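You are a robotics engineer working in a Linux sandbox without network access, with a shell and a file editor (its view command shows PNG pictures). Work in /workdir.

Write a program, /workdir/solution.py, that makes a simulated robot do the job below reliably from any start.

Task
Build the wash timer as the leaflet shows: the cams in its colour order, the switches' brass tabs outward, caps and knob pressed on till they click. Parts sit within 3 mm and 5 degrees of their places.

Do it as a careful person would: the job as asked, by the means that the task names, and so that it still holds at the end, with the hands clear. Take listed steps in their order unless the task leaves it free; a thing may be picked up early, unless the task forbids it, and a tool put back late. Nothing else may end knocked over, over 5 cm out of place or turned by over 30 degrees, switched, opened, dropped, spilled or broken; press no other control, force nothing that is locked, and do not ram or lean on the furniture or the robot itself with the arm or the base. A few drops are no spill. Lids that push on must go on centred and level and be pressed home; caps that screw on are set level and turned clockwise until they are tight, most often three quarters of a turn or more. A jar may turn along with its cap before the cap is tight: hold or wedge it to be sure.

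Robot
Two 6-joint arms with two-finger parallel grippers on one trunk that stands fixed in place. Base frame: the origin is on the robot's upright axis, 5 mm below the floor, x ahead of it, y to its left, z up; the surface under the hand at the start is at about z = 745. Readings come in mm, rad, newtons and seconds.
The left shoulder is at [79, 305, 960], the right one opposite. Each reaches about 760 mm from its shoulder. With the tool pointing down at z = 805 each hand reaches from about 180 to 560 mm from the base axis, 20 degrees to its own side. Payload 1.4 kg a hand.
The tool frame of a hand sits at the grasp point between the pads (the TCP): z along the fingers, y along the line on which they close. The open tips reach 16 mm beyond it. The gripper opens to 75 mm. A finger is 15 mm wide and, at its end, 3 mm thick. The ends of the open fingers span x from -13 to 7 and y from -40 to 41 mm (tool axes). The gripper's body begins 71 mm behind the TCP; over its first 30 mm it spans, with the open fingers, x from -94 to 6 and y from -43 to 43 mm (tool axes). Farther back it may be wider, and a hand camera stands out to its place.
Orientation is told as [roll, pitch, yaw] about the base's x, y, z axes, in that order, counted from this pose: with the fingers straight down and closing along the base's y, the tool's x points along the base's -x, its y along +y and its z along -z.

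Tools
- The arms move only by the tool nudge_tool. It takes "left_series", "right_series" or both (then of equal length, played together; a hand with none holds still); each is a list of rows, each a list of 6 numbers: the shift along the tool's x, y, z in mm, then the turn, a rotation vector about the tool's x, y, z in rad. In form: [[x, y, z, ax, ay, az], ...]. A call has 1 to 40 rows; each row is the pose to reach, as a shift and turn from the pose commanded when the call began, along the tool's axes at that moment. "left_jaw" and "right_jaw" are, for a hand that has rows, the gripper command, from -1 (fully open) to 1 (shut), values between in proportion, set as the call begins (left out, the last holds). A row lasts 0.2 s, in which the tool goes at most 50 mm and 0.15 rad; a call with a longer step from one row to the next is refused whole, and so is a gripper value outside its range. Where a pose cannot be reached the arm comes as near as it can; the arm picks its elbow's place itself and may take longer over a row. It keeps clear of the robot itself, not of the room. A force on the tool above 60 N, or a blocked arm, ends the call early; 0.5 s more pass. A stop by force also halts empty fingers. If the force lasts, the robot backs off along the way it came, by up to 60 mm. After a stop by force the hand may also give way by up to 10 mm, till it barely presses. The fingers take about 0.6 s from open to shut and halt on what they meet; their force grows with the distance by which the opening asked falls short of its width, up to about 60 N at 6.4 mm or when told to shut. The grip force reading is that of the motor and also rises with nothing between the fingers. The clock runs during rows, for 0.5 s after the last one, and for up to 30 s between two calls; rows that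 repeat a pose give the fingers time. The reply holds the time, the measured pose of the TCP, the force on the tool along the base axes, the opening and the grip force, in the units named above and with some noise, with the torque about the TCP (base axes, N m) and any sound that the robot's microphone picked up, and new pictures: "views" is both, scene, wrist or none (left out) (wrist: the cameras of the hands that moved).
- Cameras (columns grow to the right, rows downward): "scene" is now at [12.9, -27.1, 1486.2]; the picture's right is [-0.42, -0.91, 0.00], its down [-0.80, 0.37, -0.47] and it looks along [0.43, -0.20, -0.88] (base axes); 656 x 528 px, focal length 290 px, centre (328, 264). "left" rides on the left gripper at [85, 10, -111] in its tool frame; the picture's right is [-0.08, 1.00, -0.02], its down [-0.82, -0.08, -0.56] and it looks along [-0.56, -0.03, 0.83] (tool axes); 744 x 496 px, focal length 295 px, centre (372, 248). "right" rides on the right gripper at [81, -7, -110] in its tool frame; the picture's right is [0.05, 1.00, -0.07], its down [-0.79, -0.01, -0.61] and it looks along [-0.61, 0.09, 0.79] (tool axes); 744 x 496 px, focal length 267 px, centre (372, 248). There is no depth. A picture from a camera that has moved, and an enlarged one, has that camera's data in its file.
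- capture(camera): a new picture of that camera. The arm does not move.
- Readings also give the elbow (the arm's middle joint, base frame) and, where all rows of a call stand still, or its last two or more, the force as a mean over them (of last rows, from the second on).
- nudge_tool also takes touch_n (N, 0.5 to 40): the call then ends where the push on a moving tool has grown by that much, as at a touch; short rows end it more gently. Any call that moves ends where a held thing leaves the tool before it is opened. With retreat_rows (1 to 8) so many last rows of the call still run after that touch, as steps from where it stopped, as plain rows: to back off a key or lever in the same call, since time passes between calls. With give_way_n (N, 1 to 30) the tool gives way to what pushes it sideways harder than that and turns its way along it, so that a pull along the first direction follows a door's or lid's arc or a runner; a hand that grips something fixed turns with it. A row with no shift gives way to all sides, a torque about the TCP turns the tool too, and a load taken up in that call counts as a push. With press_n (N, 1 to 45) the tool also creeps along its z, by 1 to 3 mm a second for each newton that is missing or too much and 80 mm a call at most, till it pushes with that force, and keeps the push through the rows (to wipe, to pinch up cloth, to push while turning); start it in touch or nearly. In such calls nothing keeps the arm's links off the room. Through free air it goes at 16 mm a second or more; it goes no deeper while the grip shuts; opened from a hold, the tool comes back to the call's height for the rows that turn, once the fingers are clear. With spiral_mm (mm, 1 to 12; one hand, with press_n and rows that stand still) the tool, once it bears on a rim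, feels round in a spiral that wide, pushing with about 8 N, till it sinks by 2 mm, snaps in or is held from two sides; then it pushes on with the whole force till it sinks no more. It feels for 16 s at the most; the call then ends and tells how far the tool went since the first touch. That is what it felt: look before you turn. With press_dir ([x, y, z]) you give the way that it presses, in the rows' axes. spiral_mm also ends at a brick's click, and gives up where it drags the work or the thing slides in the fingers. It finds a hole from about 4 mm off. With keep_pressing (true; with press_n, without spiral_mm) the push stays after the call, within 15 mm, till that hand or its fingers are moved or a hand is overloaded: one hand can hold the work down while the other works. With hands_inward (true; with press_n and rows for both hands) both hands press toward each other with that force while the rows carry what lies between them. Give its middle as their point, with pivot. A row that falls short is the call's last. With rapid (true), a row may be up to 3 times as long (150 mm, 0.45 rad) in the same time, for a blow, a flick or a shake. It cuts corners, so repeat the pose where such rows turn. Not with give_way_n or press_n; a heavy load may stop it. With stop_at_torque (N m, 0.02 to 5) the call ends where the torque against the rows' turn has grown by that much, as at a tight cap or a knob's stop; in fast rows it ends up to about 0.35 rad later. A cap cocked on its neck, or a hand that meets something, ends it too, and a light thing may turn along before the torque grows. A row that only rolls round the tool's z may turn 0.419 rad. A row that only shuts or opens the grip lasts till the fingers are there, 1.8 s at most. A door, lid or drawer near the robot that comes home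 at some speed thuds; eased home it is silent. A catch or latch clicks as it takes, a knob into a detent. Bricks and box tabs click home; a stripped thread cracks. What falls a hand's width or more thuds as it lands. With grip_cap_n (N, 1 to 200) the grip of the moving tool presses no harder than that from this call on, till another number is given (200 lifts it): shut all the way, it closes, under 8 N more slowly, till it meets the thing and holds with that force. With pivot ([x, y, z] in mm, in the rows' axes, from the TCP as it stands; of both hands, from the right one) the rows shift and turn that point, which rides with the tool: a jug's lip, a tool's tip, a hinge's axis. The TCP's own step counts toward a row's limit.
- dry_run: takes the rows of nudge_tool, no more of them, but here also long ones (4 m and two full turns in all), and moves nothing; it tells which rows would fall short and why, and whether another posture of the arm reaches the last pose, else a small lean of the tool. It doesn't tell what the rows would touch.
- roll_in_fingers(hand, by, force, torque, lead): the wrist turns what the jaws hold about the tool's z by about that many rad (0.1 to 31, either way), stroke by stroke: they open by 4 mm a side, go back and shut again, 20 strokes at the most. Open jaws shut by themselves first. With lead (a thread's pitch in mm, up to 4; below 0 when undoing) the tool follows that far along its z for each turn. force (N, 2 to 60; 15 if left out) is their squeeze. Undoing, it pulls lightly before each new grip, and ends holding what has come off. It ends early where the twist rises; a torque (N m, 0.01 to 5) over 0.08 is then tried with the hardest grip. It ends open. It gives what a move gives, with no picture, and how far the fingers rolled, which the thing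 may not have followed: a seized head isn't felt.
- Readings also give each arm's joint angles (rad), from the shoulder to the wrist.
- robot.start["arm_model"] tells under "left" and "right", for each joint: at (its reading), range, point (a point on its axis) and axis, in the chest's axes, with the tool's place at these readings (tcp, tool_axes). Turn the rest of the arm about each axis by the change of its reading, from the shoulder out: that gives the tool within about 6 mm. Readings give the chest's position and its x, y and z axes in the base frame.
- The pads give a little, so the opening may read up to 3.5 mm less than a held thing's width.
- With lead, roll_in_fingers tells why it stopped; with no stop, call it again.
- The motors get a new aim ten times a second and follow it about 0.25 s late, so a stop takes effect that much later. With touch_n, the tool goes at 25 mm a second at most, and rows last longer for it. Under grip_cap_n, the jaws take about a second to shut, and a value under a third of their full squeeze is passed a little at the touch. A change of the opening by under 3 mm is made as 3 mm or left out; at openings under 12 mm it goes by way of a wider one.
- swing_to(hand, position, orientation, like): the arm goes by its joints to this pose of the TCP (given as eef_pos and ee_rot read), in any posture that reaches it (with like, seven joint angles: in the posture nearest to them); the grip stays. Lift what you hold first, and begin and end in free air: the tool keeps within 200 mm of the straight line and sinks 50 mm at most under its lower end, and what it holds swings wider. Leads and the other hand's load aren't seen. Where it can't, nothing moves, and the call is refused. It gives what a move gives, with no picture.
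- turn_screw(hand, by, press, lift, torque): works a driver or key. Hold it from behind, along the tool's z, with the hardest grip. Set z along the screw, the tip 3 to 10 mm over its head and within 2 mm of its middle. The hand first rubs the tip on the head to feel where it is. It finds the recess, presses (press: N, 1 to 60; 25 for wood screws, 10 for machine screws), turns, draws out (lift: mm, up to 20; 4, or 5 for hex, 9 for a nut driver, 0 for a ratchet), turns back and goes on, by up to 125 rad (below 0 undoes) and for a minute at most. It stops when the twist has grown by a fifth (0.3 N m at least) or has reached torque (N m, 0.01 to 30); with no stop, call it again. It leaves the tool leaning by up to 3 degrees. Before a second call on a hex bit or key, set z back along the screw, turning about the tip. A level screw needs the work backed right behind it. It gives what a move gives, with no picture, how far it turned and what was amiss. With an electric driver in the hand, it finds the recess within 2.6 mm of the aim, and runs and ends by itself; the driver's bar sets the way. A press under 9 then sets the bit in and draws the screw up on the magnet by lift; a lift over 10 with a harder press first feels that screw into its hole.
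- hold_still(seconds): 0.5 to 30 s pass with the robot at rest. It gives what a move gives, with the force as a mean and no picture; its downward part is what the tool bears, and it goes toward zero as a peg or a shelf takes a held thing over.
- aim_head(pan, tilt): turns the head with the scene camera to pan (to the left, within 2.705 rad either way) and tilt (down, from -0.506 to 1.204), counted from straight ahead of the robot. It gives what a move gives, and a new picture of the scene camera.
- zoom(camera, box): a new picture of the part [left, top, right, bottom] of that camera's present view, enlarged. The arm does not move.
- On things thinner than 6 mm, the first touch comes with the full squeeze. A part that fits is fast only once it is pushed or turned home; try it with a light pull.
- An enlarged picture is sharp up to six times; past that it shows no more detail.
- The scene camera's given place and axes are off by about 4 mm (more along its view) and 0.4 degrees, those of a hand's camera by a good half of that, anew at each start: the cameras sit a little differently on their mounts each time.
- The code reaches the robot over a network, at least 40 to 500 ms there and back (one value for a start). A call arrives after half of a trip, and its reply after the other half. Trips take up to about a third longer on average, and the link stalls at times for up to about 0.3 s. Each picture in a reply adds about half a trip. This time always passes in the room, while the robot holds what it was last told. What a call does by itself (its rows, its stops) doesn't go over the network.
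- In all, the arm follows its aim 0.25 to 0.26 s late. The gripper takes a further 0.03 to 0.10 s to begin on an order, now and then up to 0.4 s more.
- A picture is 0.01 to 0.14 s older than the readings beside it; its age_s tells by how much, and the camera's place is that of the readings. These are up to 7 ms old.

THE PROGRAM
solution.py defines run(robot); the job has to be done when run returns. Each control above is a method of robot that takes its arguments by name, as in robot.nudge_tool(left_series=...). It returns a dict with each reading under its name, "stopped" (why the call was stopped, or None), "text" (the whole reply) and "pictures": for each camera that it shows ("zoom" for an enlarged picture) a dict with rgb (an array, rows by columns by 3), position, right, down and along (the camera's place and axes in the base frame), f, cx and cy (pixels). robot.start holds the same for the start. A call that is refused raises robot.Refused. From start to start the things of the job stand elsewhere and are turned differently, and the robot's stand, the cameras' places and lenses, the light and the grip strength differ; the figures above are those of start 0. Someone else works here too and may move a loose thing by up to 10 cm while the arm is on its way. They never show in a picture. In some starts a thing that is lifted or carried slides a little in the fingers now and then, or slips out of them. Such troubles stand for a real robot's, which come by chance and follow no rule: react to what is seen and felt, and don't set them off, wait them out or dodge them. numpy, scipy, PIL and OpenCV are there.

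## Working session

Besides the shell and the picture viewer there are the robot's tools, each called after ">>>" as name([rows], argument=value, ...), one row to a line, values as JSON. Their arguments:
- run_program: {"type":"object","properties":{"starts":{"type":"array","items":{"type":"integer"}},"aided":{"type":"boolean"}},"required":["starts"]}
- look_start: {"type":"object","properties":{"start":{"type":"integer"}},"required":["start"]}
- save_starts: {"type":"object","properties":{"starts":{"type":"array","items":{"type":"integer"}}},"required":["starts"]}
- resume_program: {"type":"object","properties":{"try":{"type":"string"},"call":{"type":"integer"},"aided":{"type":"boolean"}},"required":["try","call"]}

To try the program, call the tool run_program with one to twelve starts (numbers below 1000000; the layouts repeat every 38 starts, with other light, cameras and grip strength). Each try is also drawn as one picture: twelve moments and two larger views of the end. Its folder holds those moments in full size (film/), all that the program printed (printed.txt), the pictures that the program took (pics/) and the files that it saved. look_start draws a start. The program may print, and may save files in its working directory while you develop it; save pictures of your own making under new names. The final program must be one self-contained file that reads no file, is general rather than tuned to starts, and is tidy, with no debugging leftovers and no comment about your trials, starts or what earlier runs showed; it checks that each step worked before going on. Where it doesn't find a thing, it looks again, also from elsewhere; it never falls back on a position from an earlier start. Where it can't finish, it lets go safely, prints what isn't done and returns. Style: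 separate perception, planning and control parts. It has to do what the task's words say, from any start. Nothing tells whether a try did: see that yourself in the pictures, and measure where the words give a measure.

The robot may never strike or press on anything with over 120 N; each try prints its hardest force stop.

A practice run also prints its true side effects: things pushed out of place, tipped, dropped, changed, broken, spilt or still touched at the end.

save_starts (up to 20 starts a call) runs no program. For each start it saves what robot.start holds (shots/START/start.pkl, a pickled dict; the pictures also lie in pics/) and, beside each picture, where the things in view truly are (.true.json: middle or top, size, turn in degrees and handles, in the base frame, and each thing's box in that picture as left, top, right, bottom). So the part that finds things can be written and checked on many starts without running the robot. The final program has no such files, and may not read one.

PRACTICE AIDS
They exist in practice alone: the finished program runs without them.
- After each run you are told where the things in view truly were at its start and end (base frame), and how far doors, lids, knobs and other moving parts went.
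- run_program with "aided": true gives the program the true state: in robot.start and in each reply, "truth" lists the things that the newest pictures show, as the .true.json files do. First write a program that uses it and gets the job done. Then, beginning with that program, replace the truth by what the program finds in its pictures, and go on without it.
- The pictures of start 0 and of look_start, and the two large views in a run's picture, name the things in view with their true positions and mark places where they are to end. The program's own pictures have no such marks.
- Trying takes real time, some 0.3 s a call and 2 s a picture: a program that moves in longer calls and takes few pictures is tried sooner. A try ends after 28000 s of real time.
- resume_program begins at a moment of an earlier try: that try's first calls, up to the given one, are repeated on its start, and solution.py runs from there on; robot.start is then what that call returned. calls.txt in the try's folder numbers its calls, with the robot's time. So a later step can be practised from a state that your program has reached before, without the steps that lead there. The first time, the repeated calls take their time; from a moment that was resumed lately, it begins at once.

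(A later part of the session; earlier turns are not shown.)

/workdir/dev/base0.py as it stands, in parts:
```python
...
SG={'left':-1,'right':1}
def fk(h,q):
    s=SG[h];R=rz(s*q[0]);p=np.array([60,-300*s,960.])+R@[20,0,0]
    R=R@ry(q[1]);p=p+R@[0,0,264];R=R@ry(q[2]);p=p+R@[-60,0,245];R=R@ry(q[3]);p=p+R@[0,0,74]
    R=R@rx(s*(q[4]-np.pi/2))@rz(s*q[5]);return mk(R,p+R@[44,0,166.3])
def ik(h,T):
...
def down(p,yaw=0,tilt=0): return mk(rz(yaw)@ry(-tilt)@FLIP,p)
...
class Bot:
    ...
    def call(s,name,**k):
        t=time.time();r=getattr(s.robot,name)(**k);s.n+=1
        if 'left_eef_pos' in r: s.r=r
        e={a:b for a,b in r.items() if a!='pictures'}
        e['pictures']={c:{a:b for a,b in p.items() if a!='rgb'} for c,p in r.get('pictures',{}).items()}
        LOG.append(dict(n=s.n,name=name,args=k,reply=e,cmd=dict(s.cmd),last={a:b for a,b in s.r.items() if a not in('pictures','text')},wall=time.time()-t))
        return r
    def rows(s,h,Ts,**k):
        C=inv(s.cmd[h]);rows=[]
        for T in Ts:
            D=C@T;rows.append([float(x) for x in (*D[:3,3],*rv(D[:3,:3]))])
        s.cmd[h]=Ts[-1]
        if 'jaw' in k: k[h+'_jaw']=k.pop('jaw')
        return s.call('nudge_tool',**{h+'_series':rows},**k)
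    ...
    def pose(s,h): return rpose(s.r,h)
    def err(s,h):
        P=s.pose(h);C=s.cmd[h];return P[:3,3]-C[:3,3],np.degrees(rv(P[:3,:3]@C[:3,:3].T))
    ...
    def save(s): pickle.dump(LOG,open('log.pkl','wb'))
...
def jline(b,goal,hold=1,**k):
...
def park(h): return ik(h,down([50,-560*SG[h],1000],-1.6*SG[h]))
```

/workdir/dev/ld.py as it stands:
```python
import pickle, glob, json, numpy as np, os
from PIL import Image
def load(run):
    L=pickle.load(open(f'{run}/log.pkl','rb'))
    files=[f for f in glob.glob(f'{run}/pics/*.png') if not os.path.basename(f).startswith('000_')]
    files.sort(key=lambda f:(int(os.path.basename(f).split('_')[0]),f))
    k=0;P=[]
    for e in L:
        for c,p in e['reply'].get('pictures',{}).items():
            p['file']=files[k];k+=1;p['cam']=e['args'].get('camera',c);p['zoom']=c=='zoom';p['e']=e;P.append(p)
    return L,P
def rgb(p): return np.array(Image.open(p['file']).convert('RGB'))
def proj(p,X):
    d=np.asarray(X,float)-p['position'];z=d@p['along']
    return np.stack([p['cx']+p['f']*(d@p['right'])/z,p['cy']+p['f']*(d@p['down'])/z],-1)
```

View /workdir/runs/006_start1/pics/423_zoom.png

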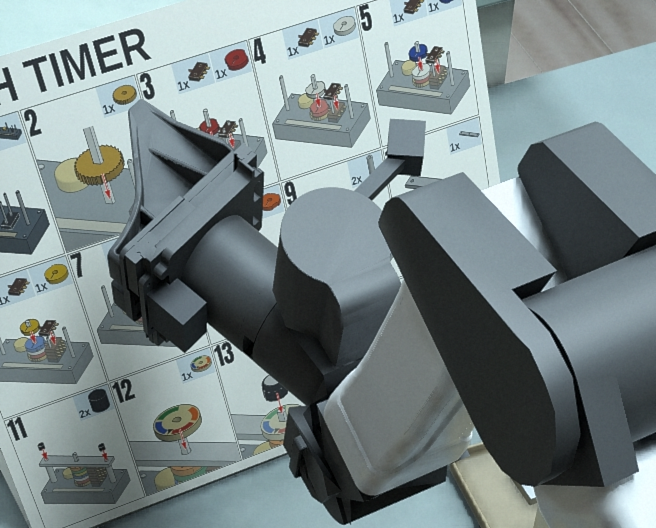

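```bash
cd /workdir && cat dev/e2.py | head -30; python3 - <<'EOF'
import json,glob,numpy as np
for s in range(20):
    tr=json.load(open(glob.glob(f'shots/{s}/pics/*scene*.true.json')[0]))
    tr=tr if isinstance(tr,list) else tr.get('things',tr)
    g=[t for t in tr if 'gear' in t['name']][0];c=np.array(g['centre'][:2])
    d=lambda c:(np.hypot(c[0]-60,c[1]-300),np.hypot(c[0]-60,c[1]+300))
    cams=[d(t['centre'])[0] for t in tr if 'cam' in t['name'] and 'tray' not in t['name']];sw=[d(t['centre'])[1] for t in tr if 'switch' in t['name'] and 'tray' not in t['name']]
    pl=[d(t['centre'])[1] for t in tr if 'pillar' in t['name']]
    print(s,c,g['yaw'],np.round(d(c)),'cams',round(min(cams)),round(max(cams)),'sw',round(min(sw)),round(max(sw)),'pil',np.round(pl),{tuple(t['size']) for t in tr if 'cam' in t['name'] and 'tray' not in t['name']})
EOF
```

```text
def proj(p,X):
    d=np.asarray(X,float)-p['position'];z=d@p['along']
    return np.stack([p['cx']+p['f']*(d@p['right'])/z,p['cy']+p['f']*(d@p['down'])/z],-1)
def jline(b,goal,**k):
    rows={};N=0
    q0={h:ik(h,b.cmd[h]) for h in goal}
    N=max(int(np.ceil(np.abs(goal[h]-q0[h]).sum()/.11)) for h in goal)
    for h in goal:
        C=inv(b.cmd[h]);rr=[]
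        for i in range(1,N+1):
            T=fk(h,q0[h]+(goal[h]-q0[h])*i/N);D=C@T;rr.append([float(x) for x in (*D[:3,3],*rv(D[:3,:3]))])
        rows[h+'_series']=rr;b.cmd[h]=T
    return b.call('nudge_tool',**rows,**k)
def zoom_at(b,p,X,half):
    c=proj(p,X);s=half*p['f']/((np.array(X)-p['position'])@p['along'])
    return b.call('zoom',camera='scene',box=[float(v) for v in (c[0]-s,c[1]-s*.805,c[0]+s,c[1]+s*.805)])
def run(robot):
    b=Bot(robot)
    try:
        jline(b,{h:ik(h,down([50,-560*SG[h],1000],-1.6*SG[h])) for h in SG})
        r=b.call('capture',camera='scene');p=r['pictures']['scene']
        tr=r['truth'];print(len(tr))
        g=[t for t in tr if 'gear' in t['name']][0]
        zoom_at(b,p,g['centre'],150)
        c=np.mean([t['centre'] for t in tr if 'cam' in t['name'] or 'ratch' in t['name']],0);zoom_at(b,p,c,230)
        c=np.mean([t['centre'] for t in tr if 'switch' in t['name'] or 'pill' in t['name']],0);zoom_at(b,p,c,200)
        v=np.array(g['centre'][:2]);v=v/np.linalg.norm(v)
        zoom_at(b,p,np.array(g['centre'])+[v[0]*330,v[1]*330,100],260)
        print(b.r['text'] if 0 else '')
    finally: b.save()
0 [ 458. -226.] 47.0 [660. 405.] cams 392 642 sw 274 484 pil [449. 422.] {(44.0, 44.0, 8.0)}
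1 [ 401. -236.] -12.0 [635. 347.] cams 371 599 sw 237 443 pil [422. 347.] {(44.0, 44.0, 8.0)}
2 [ 379. -160.] -13.0 [560. 348.] cams 278 519 sw 238 404 pil [442. 360.] {(44.0, 44.0, 8.0)}
3 [ 408. -123.] 104.0 [548. 390.] cams 207 511 sw 337 521 pil [491. 424.] {(44.0, 44.0, 8.0)}
4 [520. -23.] -62.0 [562. 537.] cams 364 653 sw 255 406 pil [397.] {(44.0, 44.0, 8.0)}
5 [538. -38.] -77.0 [585. 545.] cams 256 485 sw 375 626 pil [569. 522.] {(44.0, 44.0, 8.0)}
6 [ 485. -183.] -74.0 [643. 441.] cams 327 579 sw 303 507 pil [473. 417.] {(44.0, 44.0, 8.0)}
7 [491. -61.] -141.0 [562. 493.] cams 241 520 sw 353 515 pil [492. 428.] {(44.0, 44.0, 8.0)}
8 [555. -96.] -18.0 [634. 535.] cams 427 606 sw 337 499 pil [501. 461.] {(44.0, 44.0, 8.0)}
9 [ 426. -125.] 165.0 [561. 406.] cams 252 488 sw 310 526 pil [488. 457.] {(44.0, 44.0, 8.0)}
10 [454. -30.] 44.0 [514. 478.] cams 210 516 sw 381 550 pil [555. 507.] {(44.0, 44.0, 8.0)}
11 [476.  58.] 114.0 [481. 549.] cams 261 511 sw 325 527 pil [558. 478.] {(44.0, 44.0, 8.0)}
12 [479. 179.] 133.0 [436. 636.] cams 367 647 sw 320 454 pil [494. 485.] {(44.0, 44.0, 8.0)}
13 [ 377. -135.] 175.0 [538. 357.] cams 331 529 sw 284 506 pil [460. 417.] {(44.0, 44.0, 8.0)}
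14 [488. -28.] -150.0 [539. 507.] cams 256 493 sw 392 601 pil [586. 533.] {(44.0, 44.0, 8.0)}
15 [492.  18.] -119.0 [516. 536.] cams 433 630 sw 289 529 pil [504. 468.] {(44.0, 44.0, 8.0)}
16 [ 497. -149.] 19.0 [627. 462.] cams 364 540 sw 336 488 pil [495. 428.] {(44.0, 44.0, 8.0)}
17 [ 502. -187.] -6.0 [658. 456.] cams 377 636 sw 365 486 pil [456. 432.] {(44.0, 44.0, 8.0)}
18 [ 453. -145.] -55.0 [594. 422.] cams 204 458 sw 319 559 pil [520. 436.] {(44.0, 44.0, 8.0)}
19 [ 424. -240.] 14.0 [651. 369.] cams 339 616 sw 282 457 pil [416. 381.] {(44.0, 44.0, 8.0)}
```

```bash
cd /workdir && cat > dev/e5.py <<'EOF'
def run(robot):
    b=Bot(robot);h='right'
    try:
        q=ik(h,down([430,-250,900],0.3));jline(b,{h:q},hold=3)
        bl=np.radians([0,0,0,0,0,.7])
        for mode in (0,1):
          for j,A in ((4,1.6),(3,1.6)):
            out=[];c=q.copy();c[j]-=.05;b.rows(h,[fk(h,c)]*3)
            for k in range(0,16):
                c=q.copy();c[j]+=np.radians(.08*k)
                b.rows(h,([fk(h,c+bl),fk(h,c-bl)] if mode else [fk(h,c)]*2)+[fk(h,c)]*2);out.append(np.degrees(ik(h,b.pose(h))-q))
            print(mode,j);print(np.array(out).T)
        out=[]
        for i in range(8): b.call('hold_still',seconds=.5);out.append(np.degrees(ik(h,b.pose(h))-q))
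        print('hold');print(np.array(out).T)
        out=[]
        for i in range(8): b.rows(h,[b.cmd[h]]);out.append(np.degrees(ik(h,b.pose(h))-q))
        print('zero rows');print(np.array(out).T)
        band=np.radians([.45,1.5,1.15,.8,.7,.8]);rng=np.random.default_rng(0)
        for rep in (1,2):
          out=[]
          for i in range(8):
            jline(b,{h:q+rng.uniform(-.06,.06,6)},hold=1)
            b.rows(h,[fk(h,q+band*[1,1,-1,1,1,1]*a*(-1)**k) for k,a in enumerate(np.linspace(1.5,.4,10)) for _ in range(rep)]+[fk(h,q)]);out.append(np.r_[np.degrees(ik(h,b.pose(h))-q),b.err(h)[0]])
          print('dither',rep);print(np.array(out).T)
        print(' '*2100)
    finally: b.save()
EOF
cat dev/base0.py dev/e5.py > solution.py
```

```text
(no output)
```

>>> run_program(starts=[1,9])

```text
start 1: the program crashed; ended at 115 s after 87 calls; force stops 0; side effects: none; picture: runs/007_start1/film.png
truly, at the start (base frame, mm): timer gearbox middle [401.0, -236.0, 808.0], turned -12.0 degrees; ratchet wheel middle [439.0, -83.0, 754.0], turned -43.0 degrees; red cam middle [445.0, -4.0, 754.0], turned 62.0 degrees; switch block middle [189.0, -617.0, 750.0], turned -22.0 degrees; white cam middle [361.0, -70.0, 754.0], turned -151.0 degrees; switch block middle [305.0, -602.0, 754.0], turned -42.0 degrees; blue cam middle [290.0, 9.0, 750.0], turned 15.0 degrees; switch block middle [309.0, -504.0, 754.0], turned -74.0 degrees; yellow cam middle [567.0, -19.0, 754.0], turned -115.0 degrees; switch block middle [362.0, -545.0, 754.0], turned 33.0 degrees; green cam middle [451.0, 175.0, 750.0], turned -74.0 degrees; switch block middle [204.0, -488.0, 750.0], turned 147.0 degrees; orange cam middle [507.0, 17.0, 754.0], turned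 131.0 degrees; switch block middle [376.0, -610.0, 754.0], turned -56.0 degrees; pillar middle [439.0, -485.0, 779.0], turned 171.0 degrees; pillar middle [358.0, -478.0, 779.0], turned -83.0 degrees
truly, at the end (base frame, mm): timer gearbox middle [464.0, -287.0, 808.0], turned -13.0 degrees; ratchet wheel middle [439.0, -83.0, 754.0], turned -43.0 degrees; red cam middle [445.0, -4.0, 754.0], turned 62.0 degrees; switch block middle [189.0, -617.0, 750.0], turned -22.0 degrees; white cam middle [361.0, -70.0, 754.0], turned -151.0 degrees; switch block middle [305.0, -602.0, 754.0], turned -42.0 degrees; blue cam middle [290.0, 9.0, 750.0], turned 15.0 degrees; yellow cam middle [567.0, -19.0, 754.0], turned -115.0 degrees; green cam middle [451.0, 175.0, 750.0], turned -74.0 degrees; orange cam middle [507.0, 17.0, 754.0], turned 131.0 degrees; switch block middle [376.0, -610.0, 754.0], turned -56.0 degrees; pillar middle [439.0, -485.0, 779.0], turned 171.0 degrees; bridge plate middle [478.0, -603.0, 754.0], turned 83.0 degrees; programme dial middle [543.0, 151.0, 750.0], turned -3.0 degrees; timer knob middle [386.0, -668.0, 759.0], turned 28.0 degrees; timer leaflet middle [712.0, -384.0, 879.0], turned -95.0 degrees
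.49  0.65  0.65]
 [ 0.32  0.41  0.29  0.22  0.18  0.15  0.15  0.24  0.22  0.25  0.25  0.19  0.23  0.22  0.24  0.26]]
1 3
[[-0.26 -0.23 -0.26 -0.27 -0.29 -0.27 -0.25 -0.24 -0.25 -0.25 -0.25 -0.27 -0.32 -0.29 -0.27 -0.25]
 [-0.65 -0.64 -0.5  -0.49 -0.51 -0.48 -0.51 -0.48 -0.51 -0.51 -0.52 -0.58 -0.59 -0.54 -0.47 -0.51]
 [ 0.12  0.16 -0.17 -0.18 -0.25 -0.31 -0.21 -0.27 -0.24 -0.24 -0.28 -0.2  -0.13 -0.22 -0.28 -0.34]
 [-0.47 -0.18  0.19  0.2   0.29  0.32  0.23  0.27  0.27  0.27  0.32  0.71  0.95  0.98  1.21  1.3 ]
 [ 0.49  0.54  0.51  0.45  0.45  0.45  0.51  0.51  0.51  0.51  0.51  0.51  0.44  0.44  0.47  0.47]
 [ 0.26  0.23  0.25  0.24  0.23  0.24  0.27  0.28  0.27  0.27  0.27  0.25  0.14  0.17  0.19  0.21]]
hold
[[-0.25 -0.25 -0.25 -0.25 -0.25 -0.25 -0.25 -0.25]
 [-0.51 -0.51 -0.51 -0.51 -0.51 -0.51 -0.51 -0.51]
 [-0.35 -0.35 -0.34 -0.34 -0.34 -0.34 -0.34 -0.34]
 [ 1.32  1.32  1.3   1.3   1.3   1.3   1.3   1.3 ]
 [ 0.47  0.47  0.47  0.47  0.47  0.47  0.47  0.47]
 [ 0.21  0.21  0.21  0.21  0.21  0.21  0.21  0.21]]
zero rows
[[-0.25 -0.25 -0.25 -0.25 -0.25 -0.25 -0.25 -0.25]
 [-0.51 -0.51 -0.51 -0.51 -0.51 -0.51 -0.51 -0.51]
 [-0.34 -0.34 -0.34 -0.34 -0.34 -0.34 -0.34 -0.34]
 [ 1.3   1.3   1.3   1.3   1.3   1.3   1.3   1.3 ]
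 [ 0.47  0.47  0.47  0.47  0.47  0.47  0.47  0.47]
 [ 0.21  0.21  0.21  0.21  0.21  0.21  0.21  0.21]]
Traceback (most recent call last):
  File "solution.py", line 118, in run
    b.rows(h,[fk(h,q+band*[1,1,-1,1,1,1]*a*(-1)**k) for k,a in enumerate(np.linspace(1.5,.4,10)) for _ in range(rep)]+[fk(h,q)]);out.append(np.r_[np.degrees(ik(h,b.pose(h))-q),b.err(h)[0]])
    ~~~~~~^^^^^^^^^^^^^^^^^^^^^^^^^^^^^^^^^^^^^^^^^^^^^^^^^^^^^^^^^^^^^^^^^^^^^^^^^^^^^^^^^^^^^^^^^^^^^^^^^^^^^^^^^^^^^^^^^^^^^^
  File "solution.py", line 51, in rows
    return s.call('nudge_tool',**{h+'_series':rows},**k)
           ~~~~~~^^^^^^^^^^^^^^^^^^^^^^^^^^^^^^^^^^^^^^^
  File "solution.py", line 39, in call
    t=time.time();r=getattr(s.robot,name)(**k);s.n+=1
                    ~~~~~~~~~~~~~~~~~~~~~^^^^^
Refused: row 1 steps farther than a row can; nothing moved

start 9: the program crashed; ended at 113 s after 87 calls; force stops 0; side effects: none; picture: runs/007_start9/film.png
truly, at the start (base frame, mm): timer gearbox middle [426.0, -125.0, 807.0], turned 165.0 degrees; ratchet wheel middle [470.0, 215.0, 753.0], turned 16.0 degrees; red cam middle [495.0, 323.0, 749.0], turned -12.0 degrees; switch block middle [361.0, -376.0, 749.0], turned 63.0 degrees; white cam middle [312.0, 293.0, 749.0], turned 74.0 degrees; switch block middle [452.0, -384.0, 753.0], turned -174.0 degrees; blue cam middle [525.0, 153.0, 753.0], turned -160.0 degrees; switch block middle [365.0, -446.0, 749.0], turned 105.0 degrees; yellow cam middle [446.0, 146.0, 753.0], turned -26.0 degrees; switch block middle [542.0, -378.0, 753.0], turned -158.0 degrees; green cam middle [302.0, 132.0, 749.0], turned -33.0 degrees; switch block middle [543.0, -436.0, 753.0], turned 179.0 degrees; orange cam middle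 [394.0, 38.0, 753.0], turned -54.0 degrees; switch block middle [548.0, -497.0, 753.0], turned -133.0 degrees; pillar middle [548.0, -293.0, 778.0], turned -11.0 degrees; pillar middle [517.0, -311.0, 778.0], turned 26.0 degrees
truly, at the end (base frame, mm): timer gearbox middle [426.0, -125.0, 807.0], turned 165.0 degrees; ratchet wheel middle [470.0, 215.0, 753.0], turned 16.0 degrees; red cam middle [495.0, 323.0, 749.0], turned -12.0 degrees; switch block middle [361.0, -376.0, 749.0], turned 63.0 degrees; white cam middle [312.0, 293.0, 749.0], turned 74.0 degrees; switch block middle [452.0, -384.0, 753.0], turned -174.0 degrees; blue cam middle [525.0, 153.0, 753.0], turned -160.0 degrees; switch block middle [365.0, -446.0, 749.0], turned 105.0 degrees; yellow cam middle [446.0, 146.0, 753.0], turned -26.0 degrees; switch block middle [542.0, -378.0, 753.0], turned -158.0 degrees; green cam middle [302.0, 132.0, 749.0], turned -33.0 degrees; switch block middle [543.0, -436.0, 753.0], turned 179.0 degrees; orange cam middle [394.0, 38.0, 753.0], turned -54.0 degrees; switch block middle [548.0, -497.0, 753.0], turned -133.0 degrees; pillar middle [548.0, -293.0, 778.0], turned -11.0 degrees; pillar middle [517.0, -311.0, 778.0], turned 26.0 degrees
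.4   0.4   0.58]
 [-0.41 -0.33 -0.35 -0.31 -0.3  -0.3  -0.31 -0.33 -0.32 -0.27 -0.2  -0.22 -0.09 -0.09 -0.11 -0.09]]
1 3
[[-0.3  -0.27 -0.25 -0.25 -0.28 -0.24 -0.24 -0.29 -0.3  -0.27 -0.27 -0.24 -0.22 -0.24 -0.27 -0.21]
 [-0.56 -0.61 -0.61 -0.65 -0.58 -0.6  -0.6  -0.53 -0.6  -0.57 -0.57 -0.5  -0.51 -0.49 -0.51 -0.47]
 [ 0.02  0.07  0.02  0.05 -0.09 -0.06 -0.06 -0.2  -0.13 -0.2  -0.16 -0.27 -0.27 -0.3  -0.26 -0.31]
 [-0.38 -0.22  0.23  0.13  0.44  0.42  0.42  0.78  0.67  0.71  0.84  1.12  1.11  1.12  1.29  1.34]
 [ 0.38  0.41  0.47  0.45  0.37  0.48  0.48  0.41  0.4   0.4   0.42  0.46  0.46  0.46  0.37  0.49]
 [-0.07 -0.1  -0.08 -0.08 -0.11 -0.07 -0.07 -0.12 -0.13 -0.1  -0.21 -0.06 -0.17 -0.18 -0.1  -0.1 ]]
hold
[[-0.21 -0.21 -0.21 -0.21 -0.21 -0.21 -0.21 -0.21]
 [-0.47 -0.47 -0.47 -0.47 -0.47 -0.47 -0.47 -0.47]
 [-0.31 -0.31 -0.31 -0.31 -0.31 -0.31 -0.31 -0.31]
 [ 1.34  1.34  1.34  1.34  1.34  1.34  1.34  1.34]
 [ 0.49  0.49  0.49  0.49  0.49  0.49  0.49  0.49]
 [-0.1  -0.1  -0.1  -0.1  -0.1  -0.1  -0.1  -0.1 ]]
zero rows
[[-0.21 -0.21 -0.21 -0.21 -0.21 -0.21 -0.21 -0.21]
 [-0.47 -0.47 -0.47 -0.47 -0.47 -0.47 -0.47 -0.47]
 [-0.31 -0.31 -0.31 -0.31 -0.31 -0.31 -0.31 -0.31]
 [ 1.34  1.34  1.34  1.34  1.34  1.34  1.34  1.34]
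 [ 0.49  0.49  0.49  0.49  0.49  0.49  0.49  0.49]
 [-0.1  -0.1  -0.1  -0.1  -0.1  -0.1  -0.1  -0.1 ]]
Traceback (most recent call last):
  File "solution.py", line 118, in run
    b.rows(h,[fk(h,q+band*[1,1,-1,1,1,1]*a*(-1)**k) for k,a in enumerate(np.linspace(1.5,.4,10)) for _ in range(rep)]+[fk(h,q)]);out.append(np.r_[np.degrees(ik(h,b.pose(h))-q),b.err(h)[0]])
    ~~~~~~^^^^^^^^^^^^^^^^^^^^^^^^^^^^^^^^^^^^^^^^^^^^^^^^^^^^^^^^^^^^^^^^^^^^^^^^^^^^^^^^^^^^^^^^^^^^^^^^^^^^^^^^^^^^^^^^^^^^^^
  File "solution.py", line 51, in rows
    return s.call('nudge_tool',**{h+'_series':rows},**k)
           ~~~~~~^^^^^^^^^^^^^^^^^^^^^^^^^^^^^^^^^^^^^^^
  File "solution.py", line 39, in call
    t=time.time();r=getattr(s.robot,name)(**k);s.n+=1
                    ~~~~~~~~~~~~~~~~~~~~~^^^^^
Refused: row 1 steps farther than a row can; nothing moved
```

```bash
cd /workdir && head -28 runs/007_start9/printed.txt; head -21 runs/007_start1/printed.txt
```

```text
0 4
[[-0.36 -0.36 -0.36 -0.37 -0.31 -0.31 -0.31 -0.3  -0.3  -0.3  -0.27 -0.27 -0.27 -0.31 -0.31 -0.32]
 [-1.06 -1.06 -1.06 -1.04 -1.07 -1.07 -1.07 -1.   -1.   -1.   -1.07 -1.07 -1.07 -0.99 -0.99 -0.99]
 [ 0.37  0.37  0.37  0.34  0.39  0.39  0.39  0.32  0.32  0.32  0.39  0.39  0.39  0.25  0.25  0.26]
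 [ 0.6   0.6   0.6   0.61  0.13  0.13  0.13  0.21  0.21  0.21  0.18  0.18  0.18  0.31  0.31  0.31]
 [-0.94 -0.94 -0.94 -0.94 -0.55 -0.55 -0.55 -0.36 -0.36 -0.36 -0.14 -0.14 -0.14  0.11  0.11  0.11]
 [-0.59 -0.59 -0.59 -0.6  -0.49 -0.49 -0.49 -0.53 -0.53 -0.53 -0.44 -0.44 -0.44 -0.53 -0.53 -0.55]]
0 3
[[-0.31 -0.31 -0.3  -0.3  -0.32 -0.32 -0.26 -0.26 -0.26 -0.26 -0.29 -0.29 -0.29 -0.27 -0.27 -0.27]
 [-0.96 -0.96 -0.94 -0.94 -0.97 -0.97 -0.96 -0.96 -0.97 -0.97 -0.87 -0.87 -0.87 -0.87 -0.87 -0.87]
 [ 0.45  0.45  0.41  0.41  0.44  0.44  0.41  0.41  0.39  0.39  0.3   0.3   0.3   0.27  0.27  0.27]
 [-0.3  -0.3  -0.28 -0.28 -0.28 -0.28 -0.08 -0.08 -0.06 -0.06  0.8   0.8   0.8   0.82  0.82  0.82]
 [-0.01 -0.01 -0.01 -0.01 -0.01 -0.01  0.01  0.01  0.01  0.01  0.04  0.04  0.04  0.04  0.04  0.04]
 [-0.48 -0.48 -0.47 -0.47 -0.49 -0.49 -0.49 -0.49 -0.49 -0.49 -0.51 -0.51 -0.51 -0.5  -0.5  -0.5 ]]
1 4
[[-0.29 -0.33 -0.35 -0.31 -0.3  -0.3  -0.31 -0.33 -0.32 -0.32 -0.32 -0.33 -0.26 -0.26 -0.28 -0.26]
 [-0.88 -0.88 -0.88 -0.89 -0.87 -0.9  -0.79 -0.73 -0.68 -0.69 -0.6  -0.58 -0.66 -0.66 -0.64 -0.58]
 [ 0.29  0.32  0.3   0.27  0.29  0.37  0.28  0.09  0.05  0.06  0.1   0.05  0.15  0.15  0.12  0.05]
 [ 0.59  0.66  0.57  0.55  0.45  0.46  0.42  0.44  0.53  0.52  0.48  0.52  0.45  0.45  0.46  0.56]
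 [-0.81 -0.62 -0.64 -0.3  -0.31 -0.3  -0.24 -0.15 -0.13 -0.02  0.11  0.11  0.4   0.4   0.4   0.58]
 [-0.41 -0.33 -0.35 -0.31 -0.3  -0.3  -0.31 -0.33 -0.32 -0.27 -0.2  -0.22 -0.09 -0.09 -0.11 -0.09]]
1 3
[[-0.3  -0.27 -0.25 -0.25 -0.28 -0.24 -0.24 -0.29 -0.3  -0.27 -0.27 -0.24 -0.22 -0.24 -0.27 -0.21]
 [-0.56 -0.61 -0.61 -0.65 -0.58 -0.6  -0.6  -0.53 -0.6  -0.57 -0.57 -0.5  -0.51 -0.49 -0.51 -0.47]
 [ 0.02  0.07  0.02  0.05 -0.09 -0.06 -0.06 -0.2  -0.13 -0.2  -0.16 -0.27 -0.27 -0.3  -0.26 -0.31]
 [-0.38 -0.22  0.23  0.13  0.44  0.42  0.42  0.78  0.67  0.71  0.84  1.12  1.11  1.12  1.29  1.34]
 [ 0.38  0.41  0.47  0.45  0.37  0.48  0.48  0.41  0.4   0.4   0.42  0.46  0.46  0.46  0.37  0.49]
 [-0.07 -0.1  -0.08 -0.08 -0.11 -0.07 -0.07 -0.12 -0.13 -0.1  -0.21 -0.06 -0.17 -0.18 -0.1  -0.1 ]]
0 4
[[-0.47 -0.47 -0.41 -0.41 -0.41 -0.42 -0.42 -0.44 -0.44 -0.46 -0.47 -0.47 -0.47 -0.47 -0.43 -0.43]
 [-1.04 -1.04 -0.99 -0.99 -0.99 -1.02 -1.02 -1.03 -1.03 -1.04 -1.09 -1.   -1.   -1.   -1.   -1.11]
 [ 1.14  1.14  1.02  1.02  1.01  1.07  1.07  1.07  1.07  1.07  1.16  1.06  1.06  1.06  0.96  1.14]
 [ 0.29  0.29  0.31  0.31  0.33  0.3   0.3   0.28  0.28  0.28  0.22  0.34  0.34  0.34  0.39  0.21]
 [-0.76 -0.76 -0.42 -0.42 -0.42 -0.42 -0.42 -0.19 -0.19 -0.19  0.04  0.05  0.05  0.05  0.34  0.32]
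 [ 0.62  0.62  0.68  0.68  0.68  0.67  0.67  0.65  0.65  0.63  0.61  0.62  0.62  0.62  0.66  0.66]]
0 3
[[-0.43 -0.42 -0.43 -0.41 -0.41 -0.41 -0.41 -0.31 -0.3  -0.3  -0.3  -0.21 -0.21 -0.28 -0.28 -0.28]
 [-0.99 -0.97 -0.98 -0.95 -0.95 -0.95 -0.95 -0.89 -0.93 -0.93 -0.93 -0.92 -0.92 -0.97 -0.95 -0.95]
 [ 0.83  0.77  0.79  0.71  0.71  0.71  0.71  0.64  0.64  0.64  0.64  0.7   0.7   0.79  0.73  0.73]
 [-0.68 -0.64 -0.65 -0.59 -0.59 -0.59 -0.59 -0.16 -0.19 -0.19 -0.19  0.19  0.19  0.33  0.36  0.36]
 [ 0.17  0.17  0.17  0.17  0.17  0.17  0.17  0.12  0.11  0.11  0.11  0.23  0.23  0.19  0.19  0.19]
 [ 0.66  0.67  0.54  0.57  0.57  0.57  0.57  0.61  0.62  0.62  0.62  0.7   0.7   0.64  0.64  0.64]]
1 4
[[-0.37 -0.28 -0.28 -0.29 -0.28 -0.31 -0.31 -0.27 -0.3  -0.26 -0.26 -0.27 -0.29 -0.3  -0.28 -0.25]
 [-1.02 -0.96 -0.96 -0.94 -0.8  -0.87 -0.84 -0.65 -0.7  -0.56 -0.63 -0.67 -0.57 -0.62 -0.64 -0.62]
 [ 0.8   0.74  0.75  0.72  0.25  0.36  0.34  0.09  0.19 -0.01  0.07  0.13  0.05  0.11  0.13  0.07]
 [ 0.09  0.18  0.17  0.19  0.31  0.24  0.23  0.16  0.11  0.36  0.23  0.11  0.28  0.27  0.18  0.22]
 [-0.66 -0.53 -0.53 -0.53 -0.32 -0.15 -0.15 -0.06 -0.06  0.26  0.24  0.23  0.49  0.49  0.65  0.65]
 [ 0.32  0.41  0.29  0.22  0.18  0.15  0.15  0.24  0.22  0.25  0.25  0.19  0.23  0.22  0.24  0.26]]
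```

View /workdir/runs/007_start1/film.png

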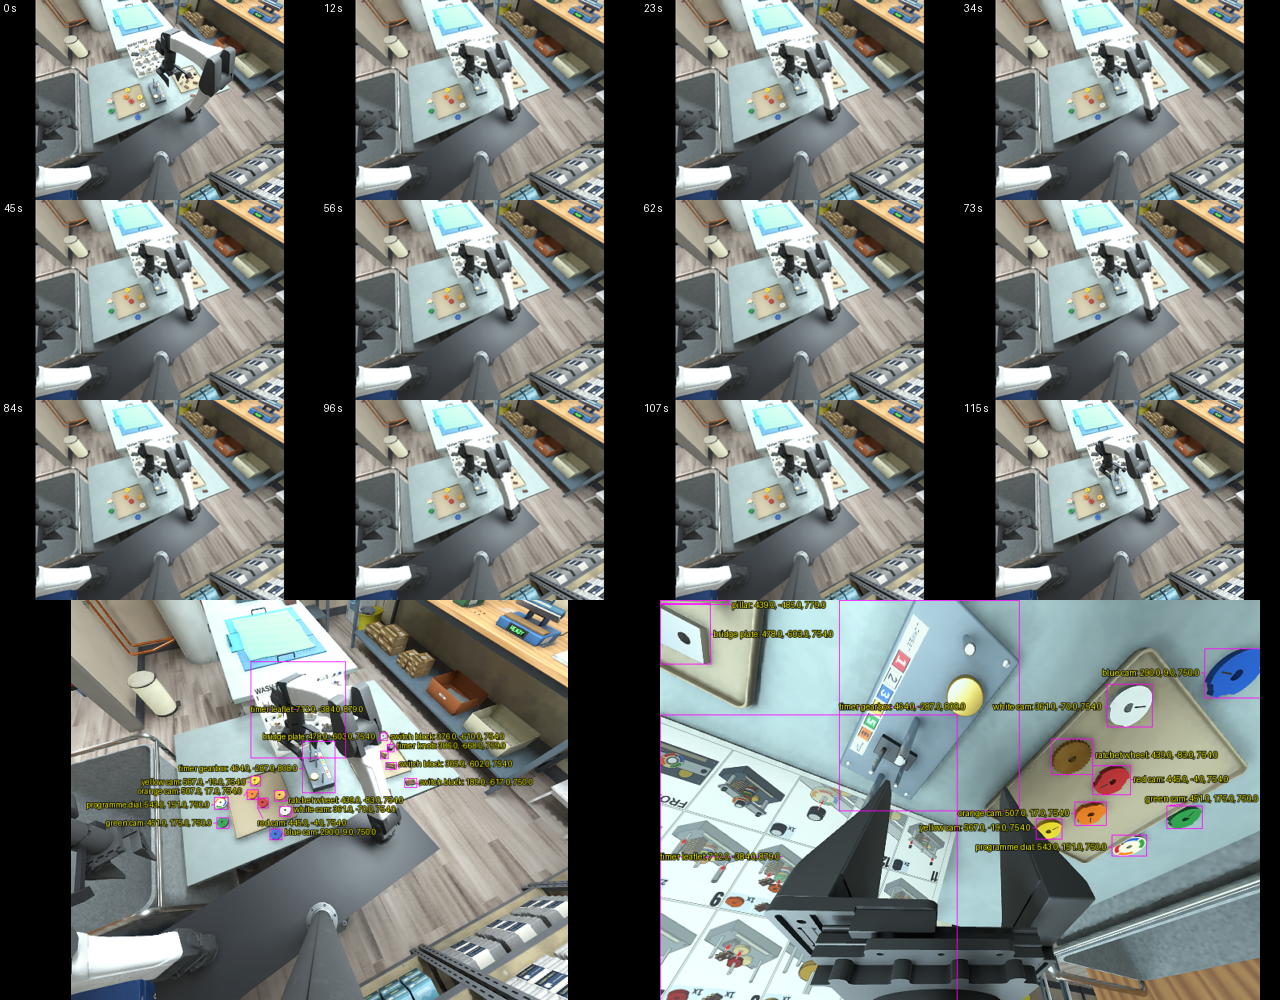

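```bash
cd /workdir
python3 - <<'EOF'
import sys; sys.path.insert(0,'dev')
from ld import *
L,P=load('runs/004_start2')
for p in P: print(p['file'],[t['name'] for t in p['e']['reply']['truth']][-6:],len(p['e']['reply']['truth']))
import pickle
for s in range(20):
    st=pickle.load(open(f'shots/{s}/start.pkl','rb'));p=st['pictures']['scene']
    tr=json.load(open(glob.glob(f'shots/{s}/pics/*scene*.true.json')[0]));tr=tr if isinstance(tr,list) else tr.get('things',tr)
    u=proj(p,[t['centre'] for t in tr]);print(s,st['head pan, tilt'],p['f'],u[0].round(),u.min(0).round(),u.max(0).round(),p['rgb'].shape)
print(L[-1]['reply']['text'][:600])
EOF
```

```text
runs/004_start2/pics/003_scene.png ['green cam', 'switch block', 'orange cam', 'switch block', 'pillar', 'pillar'] 16
runs/004_start2/pics/004_zoom.png ['green cam', 'switch block', 'orange cam', 'switch block', 'pillar', 'pillar'] 16
runs/004_start2/pics/005_zoom.png ['green cam', 'switch block', 'orange cam', 'switch block', 'pillar', 'pillar'] 16
runs/004_start2/pics/006_zoom.png ['green cam', 'switch block', 'orange cam', 'switch block', 'pillar', 'pillar'] 16
runs/004_start2/pics/007_zoom.png ['green cam', 'switch block', 'orange cam', 'switch block', 'pillar', 'pillar'] 16
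0 [-0.431, 1.082] 290.0 [326. 225.] [174. 196.] [463. 299.] (528, 656, 3)
1 [-0.555, 1.107] 250.4 [317. 235.] [196. 202.] [444. 308.] (528, 656, 3)
2 [-0.215, 1.079] 253.8 [349. 259.] [195. 225.] [449. 313.] (528, 656, 3)
3 [-0.23, 1.063] 259.3 [333. 259.] [201. 216.] [453. 339.] (528, 656, 3)
4 [0.031, 1.082] 275.1 [341. 225.] [224. 188.] [467. 300.] (528, 656, 3)
5 [-0.003, 0.965] 313.4 [341. 254.] [184. 227.] [480. 343.] (528, 656, 3)
6 [-0.319, 0.958] 268.0 [330. 262.] [183. 239.] [445. 341.] (528, 656, 3)
7 [-0.005, 0.869] 268.3 [347. 295.] [229. 283.] [475. 366.] (528, 656, 3)
8 [-0.173, 0.99] 319.7 [325. 237.] [159. 208.] [472. 290.] (528, 656, 3)
9 [-0.122, 1.173] 299.8 [353. 214.] [191. 176.] [470. 281.] (528, 656, 3)
10 [0.049, 1.037] 262.0 [345. 258.] [217. 227.] [460. 316.] (528, 656, 3)
11 [0.091, 1.066] 268.9 [324. 242.] [179. 213.] [431. 291.] (528, 656, 3)
12 [0.283, 1.03] 301.3 [319. 242.] [227. 184.] [455. 323.] (528, 656, 3)
13 [-0.243, 1.044] 336.0 [340. 274.] [159. 213.] [500. 330.] (528, 656, 3)
14 [0.002, 0.887] 270.5 [337. 292.] [190. 260.] [452. 354.] (528, 656, 3)
15 [-0.017, 1.143] 295.6 [318. 210.] [162. 168.] [449. 263.] (528, 656, 3)
16 [-0.284, 0.939] 264.6 [325. 268.] [184. 247.] [437. 335.] (528, 656, 3)
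17 [-0.452, 1.098] 286.0 [304. 216.] [165. 193.] [434. 298.] (528, 656, 3)
18 [-0.215, 1.079] 245.0 [339. 240.] [208. 203.] [425. 328.] (528, 656, 3)
19 [-0.356, 0.991] 266.6 [348. 263.] [213. 244.] [482. 332.] (528, 656, 3)
4.24 times; it has an f, cx and cy of its own
```

```bash
mkdir -p /workdir/src && cd /workdir && cat > dev/e6.py <<'EOF'
def run(robot):
    b=Bot(robot)
    try:
        jline(b,{h:park(h) for h in SG})
        b.call('capture',camera='scene')
        for v in (20,152,284):
            for u in (82,246,410): b.call('zoom',camera='scene',box=[u,v,u+164,v+132])
    finally: b.save()
EOF
cat dev/base0.py dev/e6.py > solution.py
```

```text
(no output)
```

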